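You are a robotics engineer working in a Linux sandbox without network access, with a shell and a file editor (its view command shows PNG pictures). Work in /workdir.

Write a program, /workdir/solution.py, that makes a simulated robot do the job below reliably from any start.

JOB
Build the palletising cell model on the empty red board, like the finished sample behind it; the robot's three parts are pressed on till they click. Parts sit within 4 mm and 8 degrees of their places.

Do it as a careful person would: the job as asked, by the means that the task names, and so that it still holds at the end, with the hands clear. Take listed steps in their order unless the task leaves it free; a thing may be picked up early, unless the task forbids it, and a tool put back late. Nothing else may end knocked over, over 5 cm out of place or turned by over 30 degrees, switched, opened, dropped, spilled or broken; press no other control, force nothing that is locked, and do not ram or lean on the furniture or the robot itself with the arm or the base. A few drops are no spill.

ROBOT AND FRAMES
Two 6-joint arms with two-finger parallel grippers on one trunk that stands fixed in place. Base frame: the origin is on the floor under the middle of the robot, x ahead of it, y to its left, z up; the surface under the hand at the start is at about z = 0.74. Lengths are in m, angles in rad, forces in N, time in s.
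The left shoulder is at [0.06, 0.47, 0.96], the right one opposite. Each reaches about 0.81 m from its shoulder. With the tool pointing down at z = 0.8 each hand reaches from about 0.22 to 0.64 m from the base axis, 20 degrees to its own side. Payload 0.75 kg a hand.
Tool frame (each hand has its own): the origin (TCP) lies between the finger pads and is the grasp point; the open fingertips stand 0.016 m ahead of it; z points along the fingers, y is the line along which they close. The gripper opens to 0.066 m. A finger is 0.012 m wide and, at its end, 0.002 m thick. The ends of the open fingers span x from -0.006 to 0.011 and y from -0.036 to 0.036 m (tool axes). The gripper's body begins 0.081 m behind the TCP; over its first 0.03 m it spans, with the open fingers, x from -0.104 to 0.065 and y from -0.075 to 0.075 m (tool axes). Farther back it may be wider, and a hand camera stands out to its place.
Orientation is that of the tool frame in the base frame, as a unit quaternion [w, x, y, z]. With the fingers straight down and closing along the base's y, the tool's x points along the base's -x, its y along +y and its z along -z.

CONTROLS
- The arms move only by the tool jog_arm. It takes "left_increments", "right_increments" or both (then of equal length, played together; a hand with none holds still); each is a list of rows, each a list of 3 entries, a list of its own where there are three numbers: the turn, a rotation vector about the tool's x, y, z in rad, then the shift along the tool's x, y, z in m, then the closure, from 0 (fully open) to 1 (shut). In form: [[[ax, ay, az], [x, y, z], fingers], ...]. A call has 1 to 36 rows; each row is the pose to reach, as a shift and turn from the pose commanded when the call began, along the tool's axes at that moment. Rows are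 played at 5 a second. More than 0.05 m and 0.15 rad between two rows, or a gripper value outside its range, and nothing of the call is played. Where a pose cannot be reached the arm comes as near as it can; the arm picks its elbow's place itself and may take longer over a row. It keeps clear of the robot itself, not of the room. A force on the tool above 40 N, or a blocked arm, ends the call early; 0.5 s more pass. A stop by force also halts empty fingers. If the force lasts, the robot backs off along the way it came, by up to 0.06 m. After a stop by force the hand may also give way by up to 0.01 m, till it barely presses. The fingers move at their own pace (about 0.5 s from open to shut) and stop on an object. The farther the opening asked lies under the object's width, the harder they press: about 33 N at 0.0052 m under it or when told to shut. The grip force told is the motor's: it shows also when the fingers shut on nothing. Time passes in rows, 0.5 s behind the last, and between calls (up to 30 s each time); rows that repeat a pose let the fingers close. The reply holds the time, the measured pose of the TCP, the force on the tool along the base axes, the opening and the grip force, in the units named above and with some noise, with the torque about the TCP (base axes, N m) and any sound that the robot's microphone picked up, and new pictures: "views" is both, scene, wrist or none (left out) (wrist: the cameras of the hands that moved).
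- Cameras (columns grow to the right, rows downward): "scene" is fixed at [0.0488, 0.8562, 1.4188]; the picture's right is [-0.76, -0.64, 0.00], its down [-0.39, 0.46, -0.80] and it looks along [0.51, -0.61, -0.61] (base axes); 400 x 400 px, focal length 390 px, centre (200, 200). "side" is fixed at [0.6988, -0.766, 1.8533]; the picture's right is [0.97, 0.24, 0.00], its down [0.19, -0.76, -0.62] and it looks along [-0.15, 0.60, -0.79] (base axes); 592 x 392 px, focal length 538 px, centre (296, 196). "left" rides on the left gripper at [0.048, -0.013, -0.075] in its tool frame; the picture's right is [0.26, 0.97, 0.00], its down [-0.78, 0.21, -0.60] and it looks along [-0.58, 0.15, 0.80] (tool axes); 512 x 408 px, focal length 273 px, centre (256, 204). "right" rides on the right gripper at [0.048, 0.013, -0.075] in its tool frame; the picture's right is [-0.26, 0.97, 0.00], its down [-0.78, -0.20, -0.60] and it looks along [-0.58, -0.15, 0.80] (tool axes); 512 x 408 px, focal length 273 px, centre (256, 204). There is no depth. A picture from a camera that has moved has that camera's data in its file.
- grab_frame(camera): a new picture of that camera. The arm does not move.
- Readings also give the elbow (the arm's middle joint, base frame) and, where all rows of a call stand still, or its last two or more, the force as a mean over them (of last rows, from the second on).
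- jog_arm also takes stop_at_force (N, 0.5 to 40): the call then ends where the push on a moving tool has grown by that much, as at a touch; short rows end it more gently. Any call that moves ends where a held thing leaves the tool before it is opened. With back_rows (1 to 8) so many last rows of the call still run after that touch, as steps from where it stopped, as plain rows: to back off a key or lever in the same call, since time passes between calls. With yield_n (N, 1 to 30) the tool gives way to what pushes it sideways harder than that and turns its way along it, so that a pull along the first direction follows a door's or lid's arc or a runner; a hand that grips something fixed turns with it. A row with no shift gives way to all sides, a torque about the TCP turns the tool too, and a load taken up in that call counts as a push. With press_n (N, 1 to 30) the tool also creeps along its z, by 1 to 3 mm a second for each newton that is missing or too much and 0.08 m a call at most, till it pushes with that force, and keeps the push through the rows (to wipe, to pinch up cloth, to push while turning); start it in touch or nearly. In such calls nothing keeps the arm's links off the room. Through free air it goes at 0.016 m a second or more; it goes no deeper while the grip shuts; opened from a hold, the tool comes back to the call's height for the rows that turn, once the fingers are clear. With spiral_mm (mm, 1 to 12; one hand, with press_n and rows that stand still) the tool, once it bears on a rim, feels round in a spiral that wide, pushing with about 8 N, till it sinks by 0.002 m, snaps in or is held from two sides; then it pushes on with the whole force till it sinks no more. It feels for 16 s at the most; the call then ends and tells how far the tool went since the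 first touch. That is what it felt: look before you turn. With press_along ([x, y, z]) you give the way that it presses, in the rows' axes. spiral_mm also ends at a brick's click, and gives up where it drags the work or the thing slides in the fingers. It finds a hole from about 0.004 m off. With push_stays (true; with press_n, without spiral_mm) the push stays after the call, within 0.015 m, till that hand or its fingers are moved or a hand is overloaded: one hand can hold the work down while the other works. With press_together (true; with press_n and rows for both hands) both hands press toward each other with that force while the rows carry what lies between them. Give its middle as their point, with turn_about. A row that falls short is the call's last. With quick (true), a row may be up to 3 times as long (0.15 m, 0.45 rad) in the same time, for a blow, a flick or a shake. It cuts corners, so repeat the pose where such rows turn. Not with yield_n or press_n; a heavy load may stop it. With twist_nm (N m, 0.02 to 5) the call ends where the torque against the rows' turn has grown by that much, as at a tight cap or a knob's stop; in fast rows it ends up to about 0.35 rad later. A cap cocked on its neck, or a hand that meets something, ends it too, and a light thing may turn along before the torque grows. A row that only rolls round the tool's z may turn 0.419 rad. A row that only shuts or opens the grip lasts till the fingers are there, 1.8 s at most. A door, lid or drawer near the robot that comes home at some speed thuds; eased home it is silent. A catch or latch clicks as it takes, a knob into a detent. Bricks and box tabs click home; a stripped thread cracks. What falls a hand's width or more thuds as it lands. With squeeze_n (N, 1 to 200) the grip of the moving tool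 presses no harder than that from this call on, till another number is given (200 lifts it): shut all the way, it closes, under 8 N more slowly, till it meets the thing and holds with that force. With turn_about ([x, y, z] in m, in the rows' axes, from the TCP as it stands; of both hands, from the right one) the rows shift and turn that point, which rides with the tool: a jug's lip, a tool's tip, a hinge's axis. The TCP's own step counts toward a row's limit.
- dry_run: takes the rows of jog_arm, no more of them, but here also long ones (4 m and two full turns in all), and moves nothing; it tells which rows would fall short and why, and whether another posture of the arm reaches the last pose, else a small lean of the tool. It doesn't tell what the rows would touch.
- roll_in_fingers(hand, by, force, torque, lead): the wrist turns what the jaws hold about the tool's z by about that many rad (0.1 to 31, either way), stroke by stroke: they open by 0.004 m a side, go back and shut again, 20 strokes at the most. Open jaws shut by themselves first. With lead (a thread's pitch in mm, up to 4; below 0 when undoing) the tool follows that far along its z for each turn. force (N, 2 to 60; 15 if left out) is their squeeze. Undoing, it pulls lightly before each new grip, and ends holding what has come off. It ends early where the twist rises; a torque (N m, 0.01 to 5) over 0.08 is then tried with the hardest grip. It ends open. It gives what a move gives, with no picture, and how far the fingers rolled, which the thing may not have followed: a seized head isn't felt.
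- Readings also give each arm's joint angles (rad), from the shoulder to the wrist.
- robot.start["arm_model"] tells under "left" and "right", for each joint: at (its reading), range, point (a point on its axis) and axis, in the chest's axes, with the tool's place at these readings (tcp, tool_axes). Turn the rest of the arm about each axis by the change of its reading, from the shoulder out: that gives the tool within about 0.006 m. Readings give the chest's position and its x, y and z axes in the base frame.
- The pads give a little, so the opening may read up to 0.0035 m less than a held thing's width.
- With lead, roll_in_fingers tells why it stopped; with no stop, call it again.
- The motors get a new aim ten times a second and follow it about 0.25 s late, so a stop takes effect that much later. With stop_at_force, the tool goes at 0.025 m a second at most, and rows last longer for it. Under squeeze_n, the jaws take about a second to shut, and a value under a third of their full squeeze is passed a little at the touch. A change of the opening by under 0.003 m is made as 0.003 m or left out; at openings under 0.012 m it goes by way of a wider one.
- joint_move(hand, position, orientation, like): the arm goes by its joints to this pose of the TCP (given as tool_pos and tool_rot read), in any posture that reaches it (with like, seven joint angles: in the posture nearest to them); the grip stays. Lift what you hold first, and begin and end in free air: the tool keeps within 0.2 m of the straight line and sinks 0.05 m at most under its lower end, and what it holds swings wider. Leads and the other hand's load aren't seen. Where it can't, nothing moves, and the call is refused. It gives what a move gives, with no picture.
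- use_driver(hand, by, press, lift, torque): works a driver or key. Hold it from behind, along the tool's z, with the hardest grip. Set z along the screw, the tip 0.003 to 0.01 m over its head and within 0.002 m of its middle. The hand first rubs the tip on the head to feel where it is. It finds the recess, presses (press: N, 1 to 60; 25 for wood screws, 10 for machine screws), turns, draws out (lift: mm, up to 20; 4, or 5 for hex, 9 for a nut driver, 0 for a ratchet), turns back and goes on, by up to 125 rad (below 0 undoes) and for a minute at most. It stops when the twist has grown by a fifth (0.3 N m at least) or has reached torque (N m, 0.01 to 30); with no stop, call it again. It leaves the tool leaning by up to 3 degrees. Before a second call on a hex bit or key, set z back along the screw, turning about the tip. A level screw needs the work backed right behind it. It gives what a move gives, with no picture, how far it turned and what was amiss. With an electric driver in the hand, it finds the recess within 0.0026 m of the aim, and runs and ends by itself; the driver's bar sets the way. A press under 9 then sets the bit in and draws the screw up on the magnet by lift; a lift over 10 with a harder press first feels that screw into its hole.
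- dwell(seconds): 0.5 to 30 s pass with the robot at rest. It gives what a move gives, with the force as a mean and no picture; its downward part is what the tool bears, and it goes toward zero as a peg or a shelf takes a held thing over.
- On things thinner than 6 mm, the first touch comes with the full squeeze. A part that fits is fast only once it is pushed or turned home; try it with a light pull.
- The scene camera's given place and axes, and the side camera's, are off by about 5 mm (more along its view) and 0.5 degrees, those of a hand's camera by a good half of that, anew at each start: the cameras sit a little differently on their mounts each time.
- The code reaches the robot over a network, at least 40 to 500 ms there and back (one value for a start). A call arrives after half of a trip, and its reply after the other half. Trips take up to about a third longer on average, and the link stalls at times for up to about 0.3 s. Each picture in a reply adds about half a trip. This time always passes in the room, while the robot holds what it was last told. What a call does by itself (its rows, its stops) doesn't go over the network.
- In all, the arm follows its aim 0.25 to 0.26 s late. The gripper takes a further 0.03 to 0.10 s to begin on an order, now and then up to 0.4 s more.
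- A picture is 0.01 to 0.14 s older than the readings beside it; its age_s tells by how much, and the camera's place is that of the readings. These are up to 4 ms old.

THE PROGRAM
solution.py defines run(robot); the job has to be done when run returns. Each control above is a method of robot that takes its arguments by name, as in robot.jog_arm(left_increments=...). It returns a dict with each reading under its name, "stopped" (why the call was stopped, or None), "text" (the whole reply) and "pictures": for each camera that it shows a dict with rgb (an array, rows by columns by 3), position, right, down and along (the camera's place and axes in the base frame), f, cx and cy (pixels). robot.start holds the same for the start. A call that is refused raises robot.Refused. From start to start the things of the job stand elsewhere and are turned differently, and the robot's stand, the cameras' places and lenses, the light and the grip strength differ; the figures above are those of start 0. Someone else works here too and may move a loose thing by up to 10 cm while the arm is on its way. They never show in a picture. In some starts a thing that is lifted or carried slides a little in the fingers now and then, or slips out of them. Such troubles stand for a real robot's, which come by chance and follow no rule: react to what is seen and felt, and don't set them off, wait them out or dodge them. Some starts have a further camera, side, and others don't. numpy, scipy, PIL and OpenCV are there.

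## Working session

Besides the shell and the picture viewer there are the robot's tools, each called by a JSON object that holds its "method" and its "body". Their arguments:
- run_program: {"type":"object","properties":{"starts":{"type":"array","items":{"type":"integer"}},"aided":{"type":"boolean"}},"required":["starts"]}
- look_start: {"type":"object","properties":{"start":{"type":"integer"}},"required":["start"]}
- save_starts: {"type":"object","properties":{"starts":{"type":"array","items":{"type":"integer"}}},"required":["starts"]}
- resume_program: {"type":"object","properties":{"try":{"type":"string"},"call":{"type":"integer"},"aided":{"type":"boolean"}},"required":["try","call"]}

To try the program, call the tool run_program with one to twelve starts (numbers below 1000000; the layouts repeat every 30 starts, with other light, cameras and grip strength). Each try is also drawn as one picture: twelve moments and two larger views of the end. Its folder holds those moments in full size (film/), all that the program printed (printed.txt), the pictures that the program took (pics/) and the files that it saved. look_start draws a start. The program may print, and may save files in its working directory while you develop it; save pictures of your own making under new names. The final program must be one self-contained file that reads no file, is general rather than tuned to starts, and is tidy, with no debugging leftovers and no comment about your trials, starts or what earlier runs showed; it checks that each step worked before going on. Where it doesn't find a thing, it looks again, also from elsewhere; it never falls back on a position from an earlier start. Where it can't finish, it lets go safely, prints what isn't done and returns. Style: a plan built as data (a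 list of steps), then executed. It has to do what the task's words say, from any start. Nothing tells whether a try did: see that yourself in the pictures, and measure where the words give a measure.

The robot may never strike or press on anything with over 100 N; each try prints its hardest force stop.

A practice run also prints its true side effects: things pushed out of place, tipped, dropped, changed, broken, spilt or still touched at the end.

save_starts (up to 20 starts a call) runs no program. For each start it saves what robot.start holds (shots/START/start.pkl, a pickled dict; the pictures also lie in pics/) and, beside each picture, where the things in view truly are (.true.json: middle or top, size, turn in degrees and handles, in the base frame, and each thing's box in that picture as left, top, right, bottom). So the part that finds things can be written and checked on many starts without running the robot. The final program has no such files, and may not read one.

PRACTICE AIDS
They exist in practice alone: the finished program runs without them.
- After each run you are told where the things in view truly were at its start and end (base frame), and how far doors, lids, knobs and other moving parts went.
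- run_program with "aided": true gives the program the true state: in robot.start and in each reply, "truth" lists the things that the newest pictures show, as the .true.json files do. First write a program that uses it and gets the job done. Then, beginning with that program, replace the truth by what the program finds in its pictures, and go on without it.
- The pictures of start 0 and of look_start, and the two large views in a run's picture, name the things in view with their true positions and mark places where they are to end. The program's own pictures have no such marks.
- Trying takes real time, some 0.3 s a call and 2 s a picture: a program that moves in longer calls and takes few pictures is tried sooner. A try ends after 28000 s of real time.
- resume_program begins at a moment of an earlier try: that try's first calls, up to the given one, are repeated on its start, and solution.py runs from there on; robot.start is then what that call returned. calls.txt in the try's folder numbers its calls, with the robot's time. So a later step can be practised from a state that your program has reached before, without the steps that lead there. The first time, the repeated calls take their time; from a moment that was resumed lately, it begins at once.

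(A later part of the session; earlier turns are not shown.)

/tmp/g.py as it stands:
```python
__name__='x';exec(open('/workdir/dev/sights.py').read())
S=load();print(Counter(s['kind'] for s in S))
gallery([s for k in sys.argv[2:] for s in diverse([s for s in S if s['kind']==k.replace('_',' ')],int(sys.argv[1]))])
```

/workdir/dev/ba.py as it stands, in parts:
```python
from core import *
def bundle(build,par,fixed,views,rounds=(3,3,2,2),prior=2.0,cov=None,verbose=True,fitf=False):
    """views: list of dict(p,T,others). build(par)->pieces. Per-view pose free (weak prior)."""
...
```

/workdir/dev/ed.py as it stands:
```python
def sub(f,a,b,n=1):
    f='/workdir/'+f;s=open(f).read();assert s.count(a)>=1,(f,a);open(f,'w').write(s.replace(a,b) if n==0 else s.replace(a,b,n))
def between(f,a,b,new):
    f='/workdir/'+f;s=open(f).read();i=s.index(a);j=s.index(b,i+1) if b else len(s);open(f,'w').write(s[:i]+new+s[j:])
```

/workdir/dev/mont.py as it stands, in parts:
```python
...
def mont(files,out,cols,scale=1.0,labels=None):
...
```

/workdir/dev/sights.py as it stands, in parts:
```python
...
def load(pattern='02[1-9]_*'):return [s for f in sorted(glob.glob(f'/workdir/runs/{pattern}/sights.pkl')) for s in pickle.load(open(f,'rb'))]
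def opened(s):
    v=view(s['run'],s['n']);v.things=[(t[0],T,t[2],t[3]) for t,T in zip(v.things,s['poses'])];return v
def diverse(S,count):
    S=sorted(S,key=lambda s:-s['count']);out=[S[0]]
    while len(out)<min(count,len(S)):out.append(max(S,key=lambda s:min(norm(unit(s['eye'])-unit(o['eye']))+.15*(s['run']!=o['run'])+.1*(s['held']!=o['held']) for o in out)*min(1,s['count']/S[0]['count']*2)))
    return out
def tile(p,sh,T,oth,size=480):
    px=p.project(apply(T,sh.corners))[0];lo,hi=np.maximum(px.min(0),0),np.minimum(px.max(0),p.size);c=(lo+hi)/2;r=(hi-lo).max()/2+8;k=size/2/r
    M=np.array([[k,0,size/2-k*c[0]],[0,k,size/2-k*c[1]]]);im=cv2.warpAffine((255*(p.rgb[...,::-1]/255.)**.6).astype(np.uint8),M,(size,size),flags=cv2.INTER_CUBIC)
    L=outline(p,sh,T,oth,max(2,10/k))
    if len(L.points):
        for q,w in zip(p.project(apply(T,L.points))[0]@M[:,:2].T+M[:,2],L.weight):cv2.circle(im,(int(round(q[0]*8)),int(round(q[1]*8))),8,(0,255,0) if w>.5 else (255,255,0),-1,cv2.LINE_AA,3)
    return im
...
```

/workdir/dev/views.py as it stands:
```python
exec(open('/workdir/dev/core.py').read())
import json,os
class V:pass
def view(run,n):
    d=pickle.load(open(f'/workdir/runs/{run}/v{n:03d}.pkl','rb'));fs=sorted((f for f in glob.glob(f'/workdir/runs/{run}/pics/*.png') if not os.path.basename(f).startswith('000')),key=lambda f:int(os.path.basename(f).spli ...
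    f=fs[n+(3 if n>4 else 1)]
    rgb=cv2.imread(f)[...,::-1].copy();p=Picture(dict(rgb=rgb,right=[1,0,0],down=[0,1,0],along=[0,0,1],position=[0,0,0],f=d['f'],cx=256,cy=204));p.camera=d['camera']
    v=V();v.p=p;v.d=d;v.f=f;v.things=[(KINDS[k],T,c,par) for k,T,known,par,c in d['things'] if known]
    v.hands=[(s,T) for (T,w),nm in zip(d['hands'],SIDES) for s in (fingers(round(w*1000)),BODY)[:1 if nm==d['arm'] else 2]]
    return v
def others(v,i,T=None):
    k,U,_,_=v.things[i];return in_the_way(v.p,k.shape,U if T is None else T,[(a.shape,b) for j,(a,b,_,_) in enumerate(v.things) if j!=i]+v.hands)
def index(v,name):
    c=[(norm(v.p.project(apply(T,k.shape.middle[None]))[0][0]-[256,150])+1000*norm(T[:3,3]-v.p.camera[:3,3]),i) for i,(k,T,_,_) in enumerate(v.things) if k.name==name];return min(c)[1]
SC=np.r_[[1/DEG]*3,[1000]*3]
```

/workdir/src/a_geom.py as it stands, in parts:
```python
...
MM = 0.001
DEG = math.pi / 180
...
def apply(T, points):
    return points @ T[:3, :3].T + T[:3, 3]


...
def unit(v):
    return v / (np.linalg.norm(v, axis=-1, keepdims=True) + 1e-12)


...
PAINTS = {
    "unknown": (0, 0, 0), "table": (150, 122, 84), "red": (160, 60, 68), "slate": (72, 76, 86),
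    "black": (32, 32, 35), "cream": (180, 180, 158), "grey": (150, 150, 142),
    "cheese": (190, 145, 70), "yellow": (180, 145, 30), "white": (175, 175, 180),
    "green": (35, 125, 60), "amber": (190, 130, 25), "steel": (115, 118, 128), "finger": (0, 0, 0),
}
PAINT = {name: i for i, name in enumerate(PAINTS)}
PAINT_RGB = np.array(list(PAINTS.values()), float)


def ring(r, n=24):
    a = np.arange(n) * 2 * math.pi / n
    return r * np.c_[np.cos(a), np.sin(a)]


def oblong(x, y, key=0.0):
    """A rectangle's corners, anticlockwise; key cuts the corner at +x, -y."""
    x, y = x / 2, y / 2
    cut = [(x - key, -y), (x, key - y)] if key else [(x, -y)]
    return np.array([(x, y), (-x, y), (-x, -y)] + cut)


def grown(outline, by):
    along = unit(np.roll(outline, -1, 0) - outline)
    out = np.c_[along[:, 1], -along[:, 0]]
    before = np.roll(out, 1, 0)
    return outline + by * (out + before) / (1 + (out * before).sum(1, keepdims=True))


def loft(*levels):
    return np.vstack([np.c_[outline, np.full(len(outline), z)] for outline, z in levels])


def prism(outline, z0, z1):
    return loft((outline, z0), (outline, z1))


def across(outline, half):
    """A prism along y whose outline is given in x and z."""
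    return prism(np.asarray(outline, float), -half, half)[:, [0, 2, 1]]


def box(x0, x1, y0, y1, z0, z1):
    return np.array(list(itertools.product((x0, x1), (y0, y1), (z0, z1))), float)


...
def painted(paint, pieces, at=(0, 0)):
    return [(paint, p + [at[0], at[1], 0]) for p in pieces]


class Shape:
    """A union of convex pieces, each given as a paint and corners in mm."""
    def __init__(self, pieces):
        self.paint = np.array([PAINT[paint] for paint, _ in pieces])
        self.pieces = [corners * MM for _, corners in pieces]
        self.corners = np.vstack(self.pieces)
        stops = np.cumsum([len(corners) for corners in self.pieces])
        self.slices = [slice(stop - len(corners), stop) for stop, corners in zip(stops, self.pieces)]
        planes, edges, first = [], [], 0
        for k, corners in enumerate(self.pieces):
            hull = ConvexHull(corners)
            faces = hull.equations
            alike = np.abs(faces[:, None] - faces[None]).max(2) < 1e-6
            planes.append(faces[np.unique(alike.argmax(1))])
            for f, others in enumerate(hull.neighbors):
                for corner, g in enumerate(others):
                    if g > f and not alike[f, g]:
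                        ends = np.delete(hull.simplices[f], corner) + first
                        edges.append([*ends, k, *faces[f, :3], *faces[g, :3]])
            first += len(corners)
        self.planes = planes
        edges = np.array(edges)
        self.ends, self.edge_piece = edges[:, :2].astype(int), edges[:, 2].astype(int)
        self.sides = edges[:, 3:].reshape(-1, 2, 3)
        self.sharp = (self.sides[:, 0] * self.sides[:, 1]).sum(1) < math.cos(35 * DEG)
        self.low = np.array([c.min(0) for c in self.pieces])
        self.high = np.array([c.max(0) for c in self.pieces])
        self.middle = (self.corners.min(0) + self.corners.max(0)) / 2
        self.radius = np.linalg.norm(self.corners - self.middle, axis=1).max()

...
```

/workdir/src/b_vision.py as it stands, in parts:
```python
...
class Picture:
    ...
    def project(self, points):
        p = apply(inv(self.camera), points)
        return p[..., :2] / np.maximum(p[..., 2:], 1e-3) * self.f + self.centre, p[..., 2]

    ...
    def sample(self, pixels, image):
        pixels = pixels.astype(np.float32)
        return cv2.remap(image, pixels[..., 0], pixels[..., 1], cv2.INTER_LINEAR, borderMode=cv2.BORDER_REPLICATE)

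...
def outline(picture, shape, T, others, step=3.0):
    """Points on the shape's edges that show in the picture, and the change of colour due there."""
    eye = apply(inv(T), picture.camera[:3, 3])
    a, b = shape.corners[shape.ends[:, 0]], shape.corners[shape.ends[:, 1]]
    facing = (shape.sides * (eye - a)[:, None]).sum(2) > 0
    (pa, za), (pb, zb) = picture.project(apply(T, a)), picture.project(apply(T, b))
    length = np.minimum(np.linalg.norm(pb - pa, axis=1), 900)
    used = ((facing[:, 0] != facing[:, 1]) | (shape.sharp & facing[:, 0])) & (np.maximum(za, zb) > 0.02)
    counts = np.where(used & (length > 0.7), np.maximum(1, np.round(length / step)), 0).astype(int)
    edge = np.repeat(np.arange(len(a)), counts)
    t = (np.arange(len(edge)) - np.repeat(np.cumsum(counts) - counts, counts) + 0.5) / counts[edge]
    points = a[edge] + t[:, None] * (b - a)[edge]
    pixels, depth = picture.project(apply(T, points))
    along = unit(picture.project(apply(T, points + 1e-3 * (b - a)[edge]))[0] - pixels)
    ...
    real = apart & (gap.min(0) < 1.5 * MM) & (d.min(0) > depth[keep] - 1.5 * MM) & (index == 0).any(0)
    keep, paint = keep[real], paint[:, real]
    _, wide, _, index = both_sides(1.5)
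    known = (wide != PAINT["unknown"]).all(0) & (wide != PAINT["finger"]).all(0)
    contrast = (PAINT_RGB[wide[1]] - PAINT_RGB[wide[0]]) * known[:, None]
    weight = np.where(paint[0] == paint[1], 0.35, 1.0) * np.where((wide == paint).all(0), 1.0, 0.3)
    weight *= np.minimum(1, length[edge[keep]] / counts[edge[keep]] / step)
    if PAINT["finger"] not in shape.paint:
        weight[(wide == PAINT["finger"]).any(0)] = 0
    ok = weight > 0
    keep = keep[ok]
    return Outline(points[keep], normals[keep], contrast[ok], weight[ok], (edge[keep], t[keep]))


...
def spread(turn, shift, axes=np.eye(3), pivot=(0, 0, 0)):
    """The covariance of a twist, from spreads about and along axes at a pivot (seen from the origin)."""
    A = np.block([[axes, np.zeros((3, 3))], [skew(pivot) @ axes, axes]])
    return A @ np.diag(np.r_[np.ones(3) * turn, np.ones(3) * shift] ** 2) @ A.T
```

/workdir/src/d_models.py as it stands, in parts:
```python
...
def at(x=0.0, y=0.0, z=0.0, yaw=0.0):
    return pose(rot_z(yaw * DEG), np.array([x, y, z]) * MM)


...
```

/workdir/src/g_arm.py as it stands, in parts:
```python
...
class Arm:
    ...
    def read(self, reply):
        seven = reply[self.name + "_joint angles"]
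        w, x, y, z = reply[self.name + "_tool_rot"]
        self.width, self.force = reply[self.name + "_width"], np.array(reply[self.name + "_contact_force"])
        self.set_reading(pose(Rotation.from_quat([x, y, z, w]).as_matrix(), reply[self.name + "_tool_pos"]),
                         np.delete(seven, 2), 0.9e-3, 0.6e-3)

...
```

View /workdir/view/a.png

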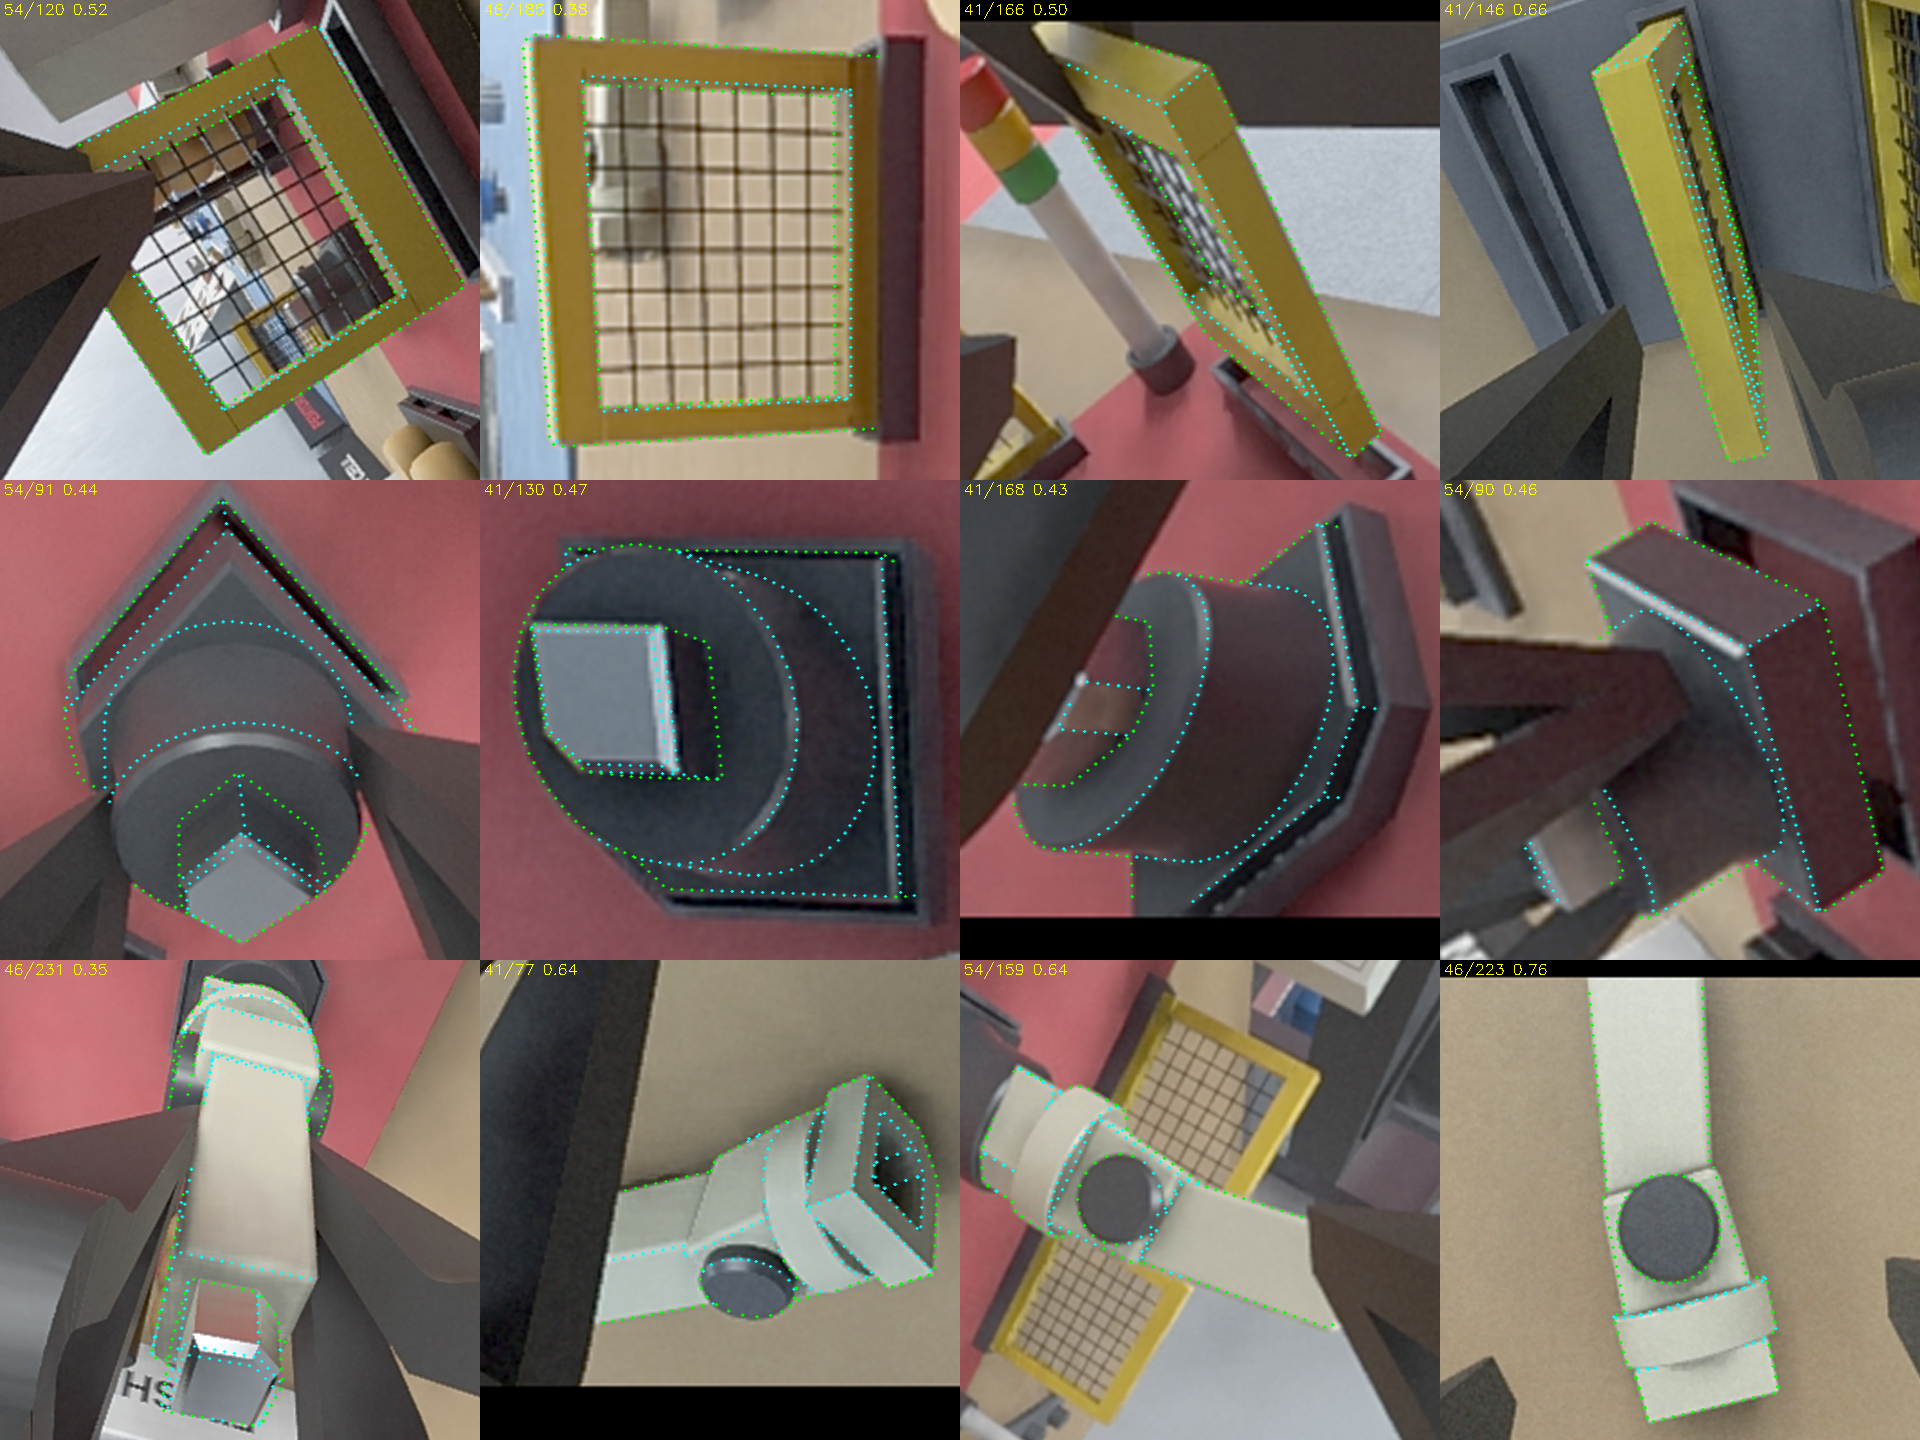

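```bash
cd /workdir; export OMP_NUM_THREADS=1 OPENBLAS_NUM_THREADS=1; python - <<'E'
import json,glob
seen={}
for f in glob.glob('shots/*/pics/*.true.json'):
    d=json.load(open(f));d=d if isinstance(d,list) else d.get('things',d)
    for t in d:
        if t['name'] not in seen:seen[t['name']]=1;print({k:v for k,v in t.items() if k!='box'})
E
python /tmp/g.py 4 forearm pallet rod_rack
```

```text
{'name': 'model board', 'centre': [0.531, 0.019, 0.755], 'size': [0.34, 0.22, 0.03], 'yaw': -85.0, 'tilt': 0, 'foot_top_z': [0.74, 0.77]}
{'name': 'magazine post', 'centre': [0.601, 0.408, 0.798], 'size': [0.01, 0.01, 0.1], 'yaw': -89.0, 'tilt': 0, 'foot_top_z': [0.748, 0.848]}
{'name': 'model fence', 'centre': [0.623, -0.272, 0.789], 'size': [0.078, 0.009, 0.082], 'yaw': 5.0, 'tilt': 0, 'foot_top_z': [0.748, 0.83]}
{'name': 'model beacon', 'centre': [0.604, 0.264, 0.798], 'size': [0.015, 0.015, 0.1], 'yaw': -89.0, 'tilt': 0, 'foot_top_z': [0.748, 0.848]}
{'name': 'model pallet', 'centre': [0.49, -0.257, 0.748], 'size': [0.056, 0.096, 0.016], 'yaw': -103.0, 'tilt': 0, 'foot_top_z': [0.74, 0.756]}
{'name': 'model cabinet', 'centre': [0.686, 0.284, 0.783], 'size': [0.05, 0.032, 0.086], 'yaw': -158.0, 'tilt': 0, 'foot_top_z': [0.74, 0.826]}
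{'name': 'model wheel', 'centre': [0.519, 0.447, 0.752], 'size': [0.041, 0.041, 0.024], 'yaw': 93.0, 'tilt': 0, 'foot_top_z': [0.74, 0.764]}
{'name': 'robot base', 'centre': [0.343, -0.263, 0.763], 'size': [0.046, 0.046, 0.047], 'yaw': -32.0, 'tilt': 0, 'foot_top_z': [0.74, 0.787]}
{'name': 'upper arm', 'centre': [0.699, -0.252, 0.758], 'size': [0.041, 0.038, 0.113], 'yaw': 170.0, 'tilt': 92, 'foot_top_z': [0.737, 0.779]}
Counter({'board': 427, 'fence': 131, 'fence rack': 102, 'wheel': 93, 'post': 93, 'forearm': 72, 'rod rack': 68, 'base': 63, 'cabinet': 53, 'pallet': 34, 'upper arm': 30, 'beacon': 21})
```

View /workdir/view/a.png

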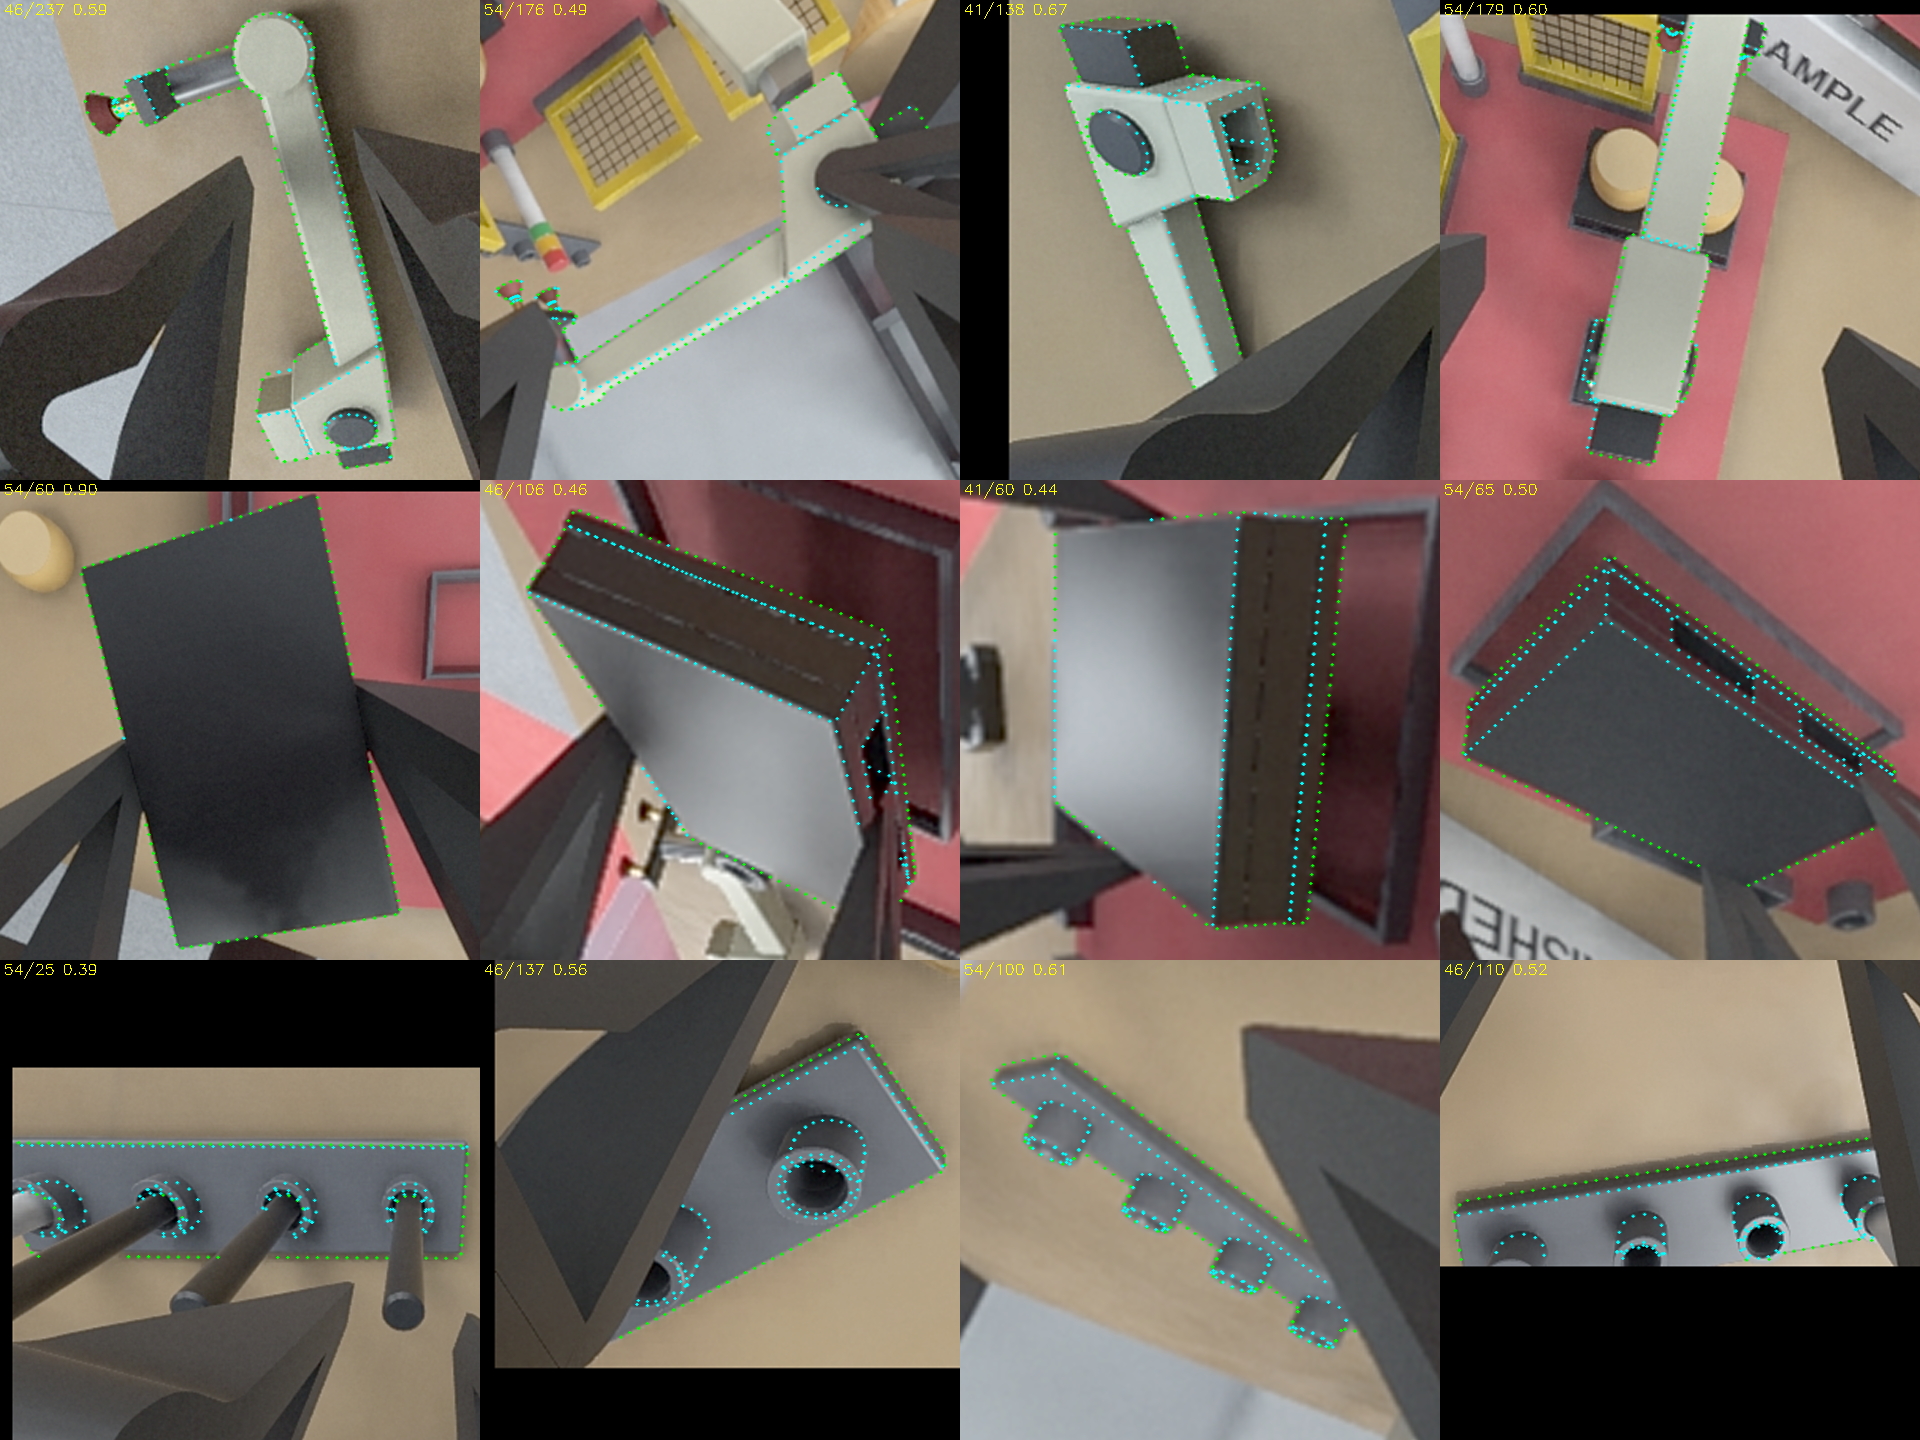

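```bash
cd /workdir; export OMP_NUM_THREADS=1 OPENBLAS_NUM_THREADS=1; cp -r src /tmp/src_021; python - <<'E'
exec(open('/workdir/dev/ed.py').read())
sub('src/a_geom.py','''        self.middle = (self.corners.min(0)''','''        a, b = self.corners[self.ends.T]
        inward = np.cross(unit(b - a)[:, None], self.sides)
        inward *= -np.sign((inward * self.sides[:, ::-1]).sum(2, keepdims=True))
        thickness = np.array([np.ptp(c @ p[:, :3].T, axis=0).min() for c, p in zip(self.pieces, planes)])
        self.bevels = inward * (np.minimum(BEVEL[0] * thickness, BEVEL[1])[self.edge_piece] * self.sharp)[:, None, None]
        self.middle = (self.corners.min(0)''')
sub('src/a_geom.py','''PAINT_RGB = np.array(list(PAINTS.values()), float)
''','''PAINT_RGB = np.array(list(PAINTS.values()), float)
BEVEL = [0.08, 1.2 * MM]
''')
sub('src/b_vision.py','''    facing = (shape.sides * (eye - a)[:, None]).sum(2) > 0
''','''    aspect = (shape.sides * (eye - a)[:, None]).sum(2)
    facing = aspect > 0
''')
sub('src/b_vision.py','''        weight[(wide == PAINT["finger"]).any(0)] = 0
''','''        weight[(wide == PAINT["finger"]).any(0)] = 0
        points += (shape.bevels[np.arange(len(a)), np.abs(aspect).argmin(1)] * ~facing.all(1, keepdims=True))[edge]
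''')
E
cat > dev/refit.py <<'E'
__name__='x';exec(open('/workdir/dev/sights.py').read())
exec(open('/workdir/dev/ba.py').read().replace('from core import *',''))
S=load()
def views(kind,count,least=.4,f=lambda s:True):
    out=[]
    for s in diverse([s for s in S if s['kind']==kind and s['share']>least and s['count']>40 and f(s)],count):
        v=opened(s);out.append(dict(p=v.p,T=s['T'],others=others(v,s['i']),s=s,prior=s['T'],cov=spread(1.5*DEG,2*MM)))
    return out
def show(V,pieces,n=12,worst=False):
    sh=Shape(pieces);V=sorted(V,key=lambda v:v['share']) if worst else V
    mont([tile(v['p'],sh,v['T'],v['others']) for v in V[:n]],'/workdir/view/a.png',4,labels=[f"{v['s']['run'][-2:]}/{v['s']['n']} {v['share']:.2f}" for v in V[:n]])
class P(dict):__getattr__=dict.__getitem__
def B(f):return lambda p:f(P(p))
E
cat > /tmp/f1.py <<'E'
exec(open('/workdir/dev/refit.py').read())
def cab(p):
    def plate(x0,x1,z0,z1):return box(x0,x1,-p.y-.15,-p.y+.05,z0,z1)
    return painted("grey",[prism(oblong(2*p.x,2*p.y),0,p.z)])+painted("red",[across(ring(p.r,12)+[p.bx,p.bz],.1)-[0,p.y+.05,0]])+painted("black",[plate(p.hx0,p.hx1,p.hz0,p.hz1)])
V=views('cabinet',24)
for b in(0.001,.6,1.2,1.8):
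    BEVEL[:]=[.2,b*MM];print(b);par=bundle(B(cab),dict(x=25,y=16,z=86,r=5.6,bx=11.4,bz=72,hx0=-18.5,hx1=-15.5,hz0=45.5,hz1=61),['z'],V,rounds=(3,2,2))
show(V,cab(P(par)),8)
E
cat > /tmp/f2.py <<'E'
exec(open('/workdir/dev/refit.py').read())
def fe(p):return painted("yellow",[box(-39,-p.a,-p.y,p.y,0,p.z),box(p.a,39,-p.y,p.y,0,p.z),box(-p.a,p.a,-p.y,p.y,0,p.b),box(-p.a,p.a,-p.y,p.y,p.c,p.z)])
V=views('fence',30,.35)
for b in(0.001,.3,.6,.9):
    BEVEL[:]=[.2,b*MM];print(b);par=bundle(B(fe),dict(a=32.2,y=4.5,z=82,b=15.7,c=72.5),[],V,rounds=(3,2,2))
E
python /tmp/f1.py > /tmp/o1 & python /tmp/f2.py > /tmp/o2; wait; cat /tmp/o1 /tmp/o2
```

```text
0.001
rms 0.342 share 0.715 
rms 0.25 share 0.728 
rms 0.248 share 0.729 
x=25.47, y=16.17, r=5.75, bx=11.58, bz=71.75, hx0=-18.71, hx1=-15.70, hz0=45.66, hz1=61.48(±0.3)
0.6
rms 0.422 share 0.692 
rms 0.307 share 0.716 
rms 0.299 share 0.719 
x=25.71, y=16.32, r=5.81, bx=11.55, bz=71.57, hx0=-18.77, hx1=-15.78, hz0=45.54, hz1=61.40(±0.3)
1.2
rms 0.497 share 0.667 
rms 0.33 share 0.694 
rms 0.33 share 0.697 
x=25.79, y=16.35, r=5.80, bx=11.54, bz=71.55, hx0=-18.64, hx1=-15.70, hz0=45.71, hz1=61.05(±0.9)
1.8
rms 0.526 share 0.641 
rms 0.35 share 0.679 
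rms 0.338 share 0.683 
x=25.90, y=16.38, r=5.81, bx=11.60, bz=71.74, hx0=-18.55, hx1=-15.65, hz0=46.26(±0.2), hz1=59.90(±0.3)
0.001
rms 0.431 share 0.553 
rms 0.341 share 0.555 
rms 0.339 share 0.556 
a=32.20, y=4.45, z=81.22, b=15.07, c=71.36
0.3
rms 0.434 share 0.55 
rms 0.339 share 0.555 
rms 0.337 share 0.556 
a=32.08, y=4.50, z=81.17, b=15.23, c=71.23
0.6
rms 0.458 share 0.542 
rms 0.342 share 0.555 
rms 0.339 share 0.557 
a=31.94, y=4.56, z=81.12, b=15.39, c=71.10
0.9
rms 0.502 share 0.527 
rms 0.357 share 0.549 
rms 0.35 share 0.553 
a=31.79, y=4.61, z=81.10, b=15.56, c=71.00
```

View /workdir/view/a.png

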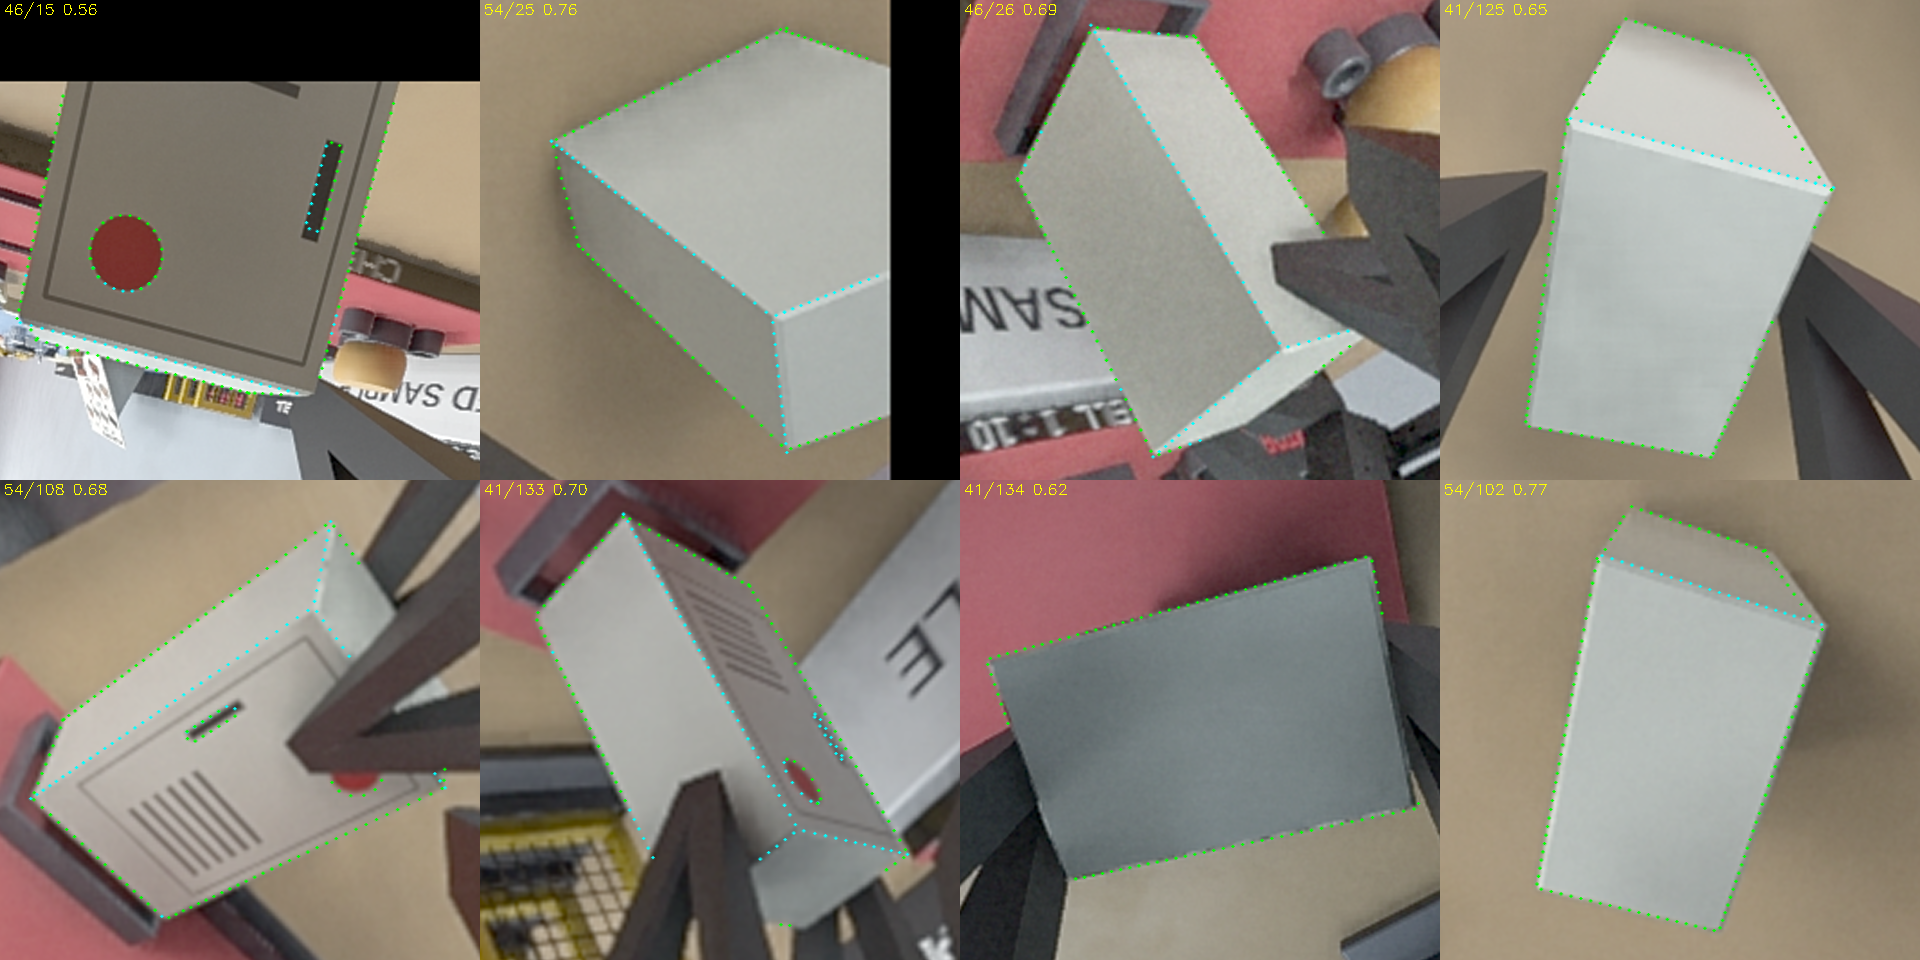

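```bash
cd /workdir; export OMP_NUM_THREADS=1 OPENBLAS_NUM_THREADS=1; cp /tmp/src_021/[ab]_*.py src/
cat >> dev/refit.py <<'E'
def bev(o,z0,z1,b,low=0):
    return loft(*([(grown(o,-low),z0),(o,z0+low)] if low else [(o,z0)]),(o,z1-b),(grown(o,-b),z1))
def rect(v,face,x0,x1,z0,z1,k=10):
    """rectified picture of a plane; face(x,z)->points mm"""
    X_,Z_=np.meshgrid(np.arange(x0,x1,1/k),np.arange(z1,z0,-1/k));pts=face(X_.ravel(),Z_.ravel())*MM
    px=v['p'].project(apply(v['T'],pts))[0].reshape(*X_.shape,2);im=(255*(v['p'].sample(px,v['p'].rgb)[...,::-1]/255.)**.6).astype(np.uint8)
    for x in range(int(np.ceil(x0/10))*10,int(x1),10):cv2.line(im,(int((x-x0)*k),0),(int((x-x0)*k),10),(0,255,255));cv2.putText(im,str(x),(int((x-x0)*k)+2,20),0,.4,(0,255,255))
    for z in range(int(np.ceil(z0/10))*10,int(z1),10):cv2.line(im,(0,int((z1-z)*k)),(10,int((z1-z)*k)),(0,255,255));cv2.putText(im,str(z),(12,int((z1-z)*k)+4),0,.4,(0,255,255))
    return im
E
cat > /tmp/f1.py <<'E'
exec(open('/workdir/dev/refit.py').read())
def cab(p):
    def plate(x0,x1,z0,z1):return box(x0,x1,-p.y-.02,-p.y+.05,z0,z1)
    return painted("grey",[bev(oblong(2*p.x,2*p.y),0,p.z,p.b)])+painted("red",[across(ring(p.r,16)+[p.bx,p.bz],.05)-[0,p.y-.03,0]])+painted("black",[plate(p.hx0,p.hx1,p.hz0,p.hz1)])
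V=views('cabinet',30)
par=bundle(B(cab),dict(x=25,y=16,z=86,b=1,r=5.6,bx=11.4,bz=71,hx0=-18.5,hx1=-15.5,hz0=45.5,hz1=61),['x'],V,rounds=(3,2,2,2))
W=sorted([v for v in V if unit(v['s']['eye'])[1]<-.3],key=lambda v:unit(v['s']['eye'])[1])[:4]
mont([rect(v,lambda x,z:np.c_[x,0*x-16,z],-28,28,-3,89,8) for v in W],'/workdir/view/a.png',4)
E
cat > /tmp/f2.py <<'E'
exec(open('/workdir/dev/refit.py').read())
def fe(p):return painted("yellow",[box(-39,-p.a,-p.y,p.y,p.b,p.c),box(p.a,39,-p.y,p.y,p.b,p.c),box(-39,39,-p.y,p.y,0,p.b),bev(oblong(78,2*p.y),p.c,p.z,p.v)])
V=views('fence',40,.35)
par=bundle(B(fe),dict(a=32.2,y=4.5,z=82,b=15.2,c=71.5,v=.5),[],V,rounds=(3,2,2,2))
def po(p):return painted("black",[bev(ring(p.r,16),0,100,p.b,p.l)])
V=views('post',30,.35,lambda s:True)
par=bundle(B(po),dict(r=5,b=.6,l=.4),[],V,rounds=(3,2,2,2))
def pa(p):return painted("black", [prism(oblong(56, p.y), 0, p.a), bev(oblong(56, p.y), p.b, p.c,p.v)] + [box(-28, 28, y0, y1, p.a, p.b) for y0, y1 in ((-p.y/2, -p.e), (-p.d, p.d), (p.e, p.y/2))])
V=views('pallet',24,.35)
par=bundle(B(pa),dict(y=96,a=3,b=11,c=15.6,v=.3,d=8,e=32),[],V,rounds=(3,2,2,2))
E
python /tmp/f1.py > /tmp/o1 & python /tmp/f2.py > /tmp/o2; wait; cat /tmp/o1 /tmp/o2
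```

```text
rms 0.509 share 0.657 
rms 0.327 share 0.688 
rms 0.308 share 0.693 
rms 0.302 share 0.692 
y=15.91, z=84.64, b=0.69, r=5.67, bx=11.16, bz=70.54, hx0=-18.53, hx1=-15.58, hz0=45.01(±0.2), hz1=60.57(±0.2)
rms 0.465 share 0.542 
rms 0.377 share 0.549 
rms 0.376 share 0.549 
rms 0.375 share 0.55 
a=32.19, y=4.41, z=81.22, b=15.05, c=71.26, v=0.24Traceback (most recent call last):
  File "/tmp/f2.py", line 6, in <module>
    V=views('post',30,.35,lambda s:True)
  File "<string>", line 7, in views
  File "<string>", line 23, in opened
  File "<string>", line 8, in view
TypeError: 'list' object is not callable
```

View /workdir/view/a.png

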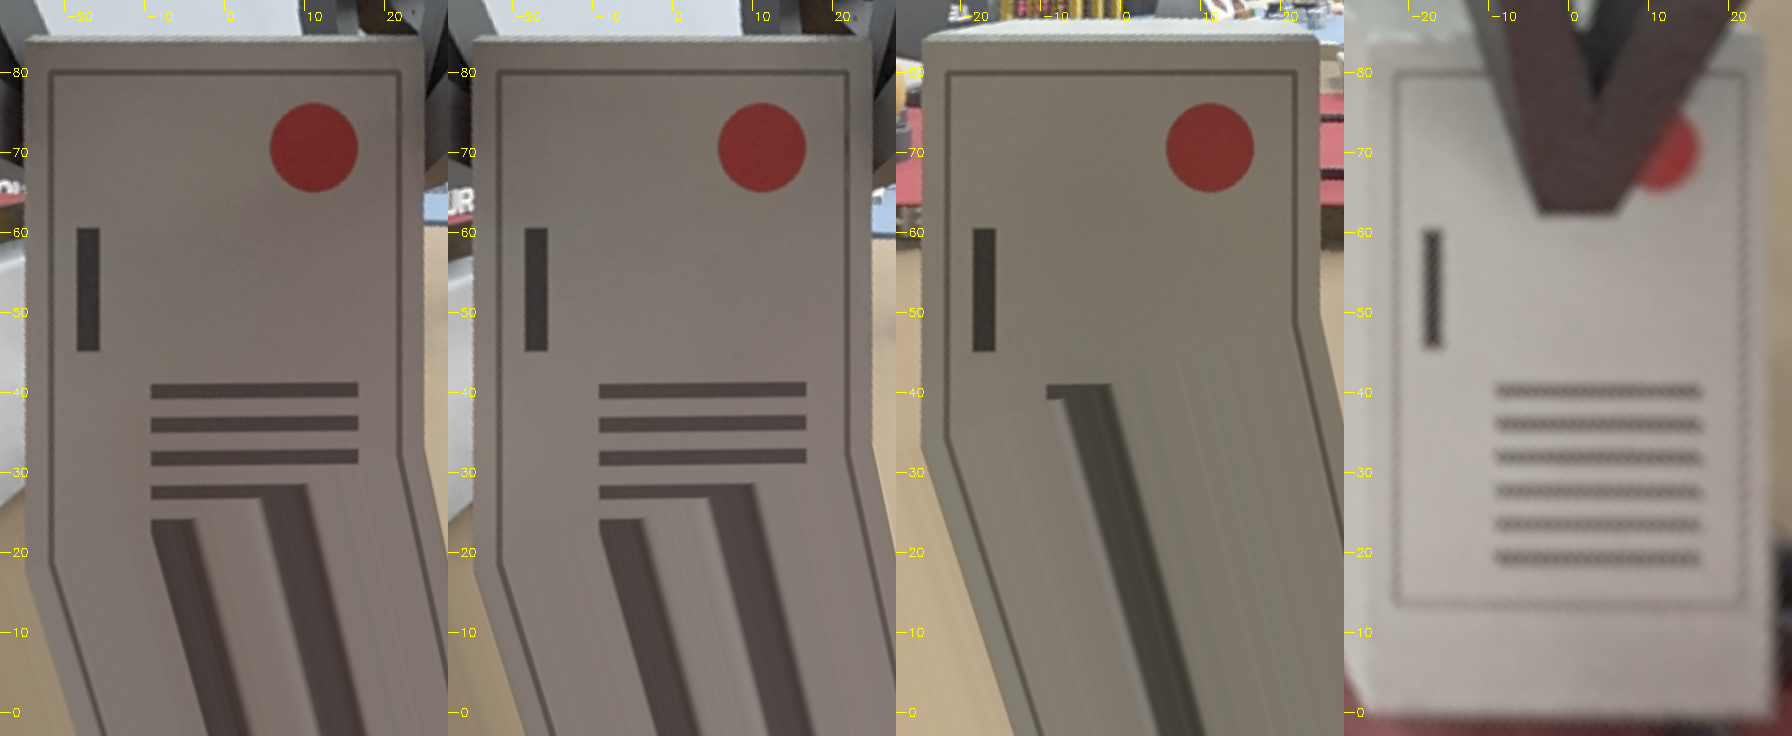

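```bash
cd /workdir; export OMP_NUM_THREADS=1 OPENBLAS_NUM_THREADS=1; sed -i 's/class V:pass/class Vw:pass/; s/v=V();/v=Vw();/' dev/views.py
cat > /tmp/f1.py <<'E'
exec(open('/workdir/dev/refit.py').read())
def cab(p):
    def plate(x0,x1,z0,z1):return box(x0,x1,-p.y-.02,-p.y+.05,z0,z1)
    return painted("grey",[bev(oblong(2*p.x,2*p.y),0,p.z,p.b,p.l)])+painted("red",[across(ring(p.r,16)+[p.bx,p.bz],.05)-[0,p.y-.03,0]])+painted("black",[plate(p.hx0,p.hx1,p.hz0,p.hz1)]+[plate(p.vx0,p.vx1,p.vz-i*p.vs,p.vz-i*p.vs+p.vh) for i in range(6)])
V=views('cabinet',30)
for v in V:v['prior']=v['T']=v['T']@at(z=-.5)
par=bundle(B(cab),dict(x=25,y=16,z=86,b=1.1,l=1.1,r=5.67,bx=11.2,bz=71.5,hx0=-18.5,hx1=-15.6,hz0=46,hz1=61.6,vx0=-9.1,vx1=16.7,vz=40.2,vs=4.17,vh=1.8),['x','z'],V,rounds=(3,2,2,2))
def ba(p):return painted("black", [bev(oblong(46, 46, p.k), 0, p.h,p.b,p.l), loft((ring(p.r0), p.h), (ring(p.r1), p.z-p.c),(ring(p.r1-p.c), p.z))])+ painted("steel", [bev(oblong(p.s,p.s,p.sk), p.z, 47,p.e)])
V=views('base',40,.4,lambda s:not(s['run'][-2:]=='54' and s['n'] in(89,91)))
par=bundle(B(ba),dict(k=9,h=12.4,b=.8,l=.8,r0=20.6,r1=18.8,z=35,c=.8,s=16,sk=4.3,e=.8),[],V,rounds=(3,2,2,2))
show(V,ba(P(par)),8)
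E
cat > /tmp/f2.py <<'E'
exec(open('/workdir/dev/refit.py').read())
def fe(p):return painted("yellow",[box(-39,-p.a,-p.y,p.y,p.b,p.c),box(p.a,39,-p.y,p.y,p.b,p.c),loft((grown(oblong(78,2*p.y),-p.l),0),(oblong(78,2*p.y),p.l),(oblong(78,2*p.y),p.b)),prism(oblong(78,2*p.y),p.c,82)])
V=views('fence',40,.35)
for v in V:v['prior']=v['T']=v['T']@at(z=-.8)
par=bundle(B(fe),dict(a=32.2,y=4.5,b=16,c=72,l=.8),[],V,rounds=(3,2,2))
def po(p):return painted("black",[bev(ring(p.r,16),0,100,p.b,p.l)])
V=views('post',30,.35,lambda s:True)
par=bundle(B(po),dict(r=5,b=.6,l=.6),[],V,rounds=(3,2,2,2))
def pa(p):return painted("black", [loft((grown(oblong(56,p.y),-p.l),0),(oblong(56,p.y),p.l),(oblong(56,p.y),p.a)), bev(oblong(56, p.y), p.b, p.c,p.v)] + [box(-28, 28, y0, y1, p.a, p.b) for y0, y1 in ((-p.y/2, -p.e), (-p.d, p.d), (p.e, p.y/2))])
V=views('pallet',24,.35)
par=bundle(B(pa),dict(y=96,l=.6,a=3.5,b=11.5,c=16,v=.3,d=8,e=32),['c'],V,rounds=(3,2,2,2))
E
python /tmp/f1.py > /tmp/o1 & python /tmp/f2.py > /tmp/o2; wait; cat /tmp/o1 /tmp/o2
```

```text
rms 0.478 share 0.671 
rms 0.292 share 0.702 
rms 0.287 share 0.701 
rms 0.286 share 0.701 
y=15.92, b=0.69, l=1.35, r=5.69, bx=11.11, bz=71.85, hx0=-18.56, hx1=-15.62, hz0=46.40, hz1=61.94, vx0=-9.38, vx1=16.69, vz=40.43, vs=4.19, vh=1.99
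rms 0.732 share 0.455 
rms 0.503 share 0.497 
rms 0.478 share 0.505 
rms 0.453 share 0.522 
k=9.03, h=12.98, b=-0.03, l=0.51(±0.2), r0=20.89, r1=18.98, z=35.90, c=0.73, s=15.88, sk=3.99, e=0.94
rms 0.427 share 0.575 
rms 0.343 share 0.578 
rms 0.343 share 0.578 
a=32.21, y=4.44, b=15.84, c=72.11, l=1.17
rms 0.287 share 0.781 
rms 0.257 share 0.782 
rms 0.249 share 0.785 
rms 0.25 share 0.785 
r=4.92, b=0.05, l=0.77(±0.4)
rms 0.37 share 0.722 
rms 0.249 share 0.751 
rms 0.246 share 0.746 
rms 0.238 share 0.751 
y=96.11, l=0.75, a=1.40(±0.3), b=11.00(±0.2), v=-0.01, d=7.71(±0.2), e=32.27(±0.2)
```

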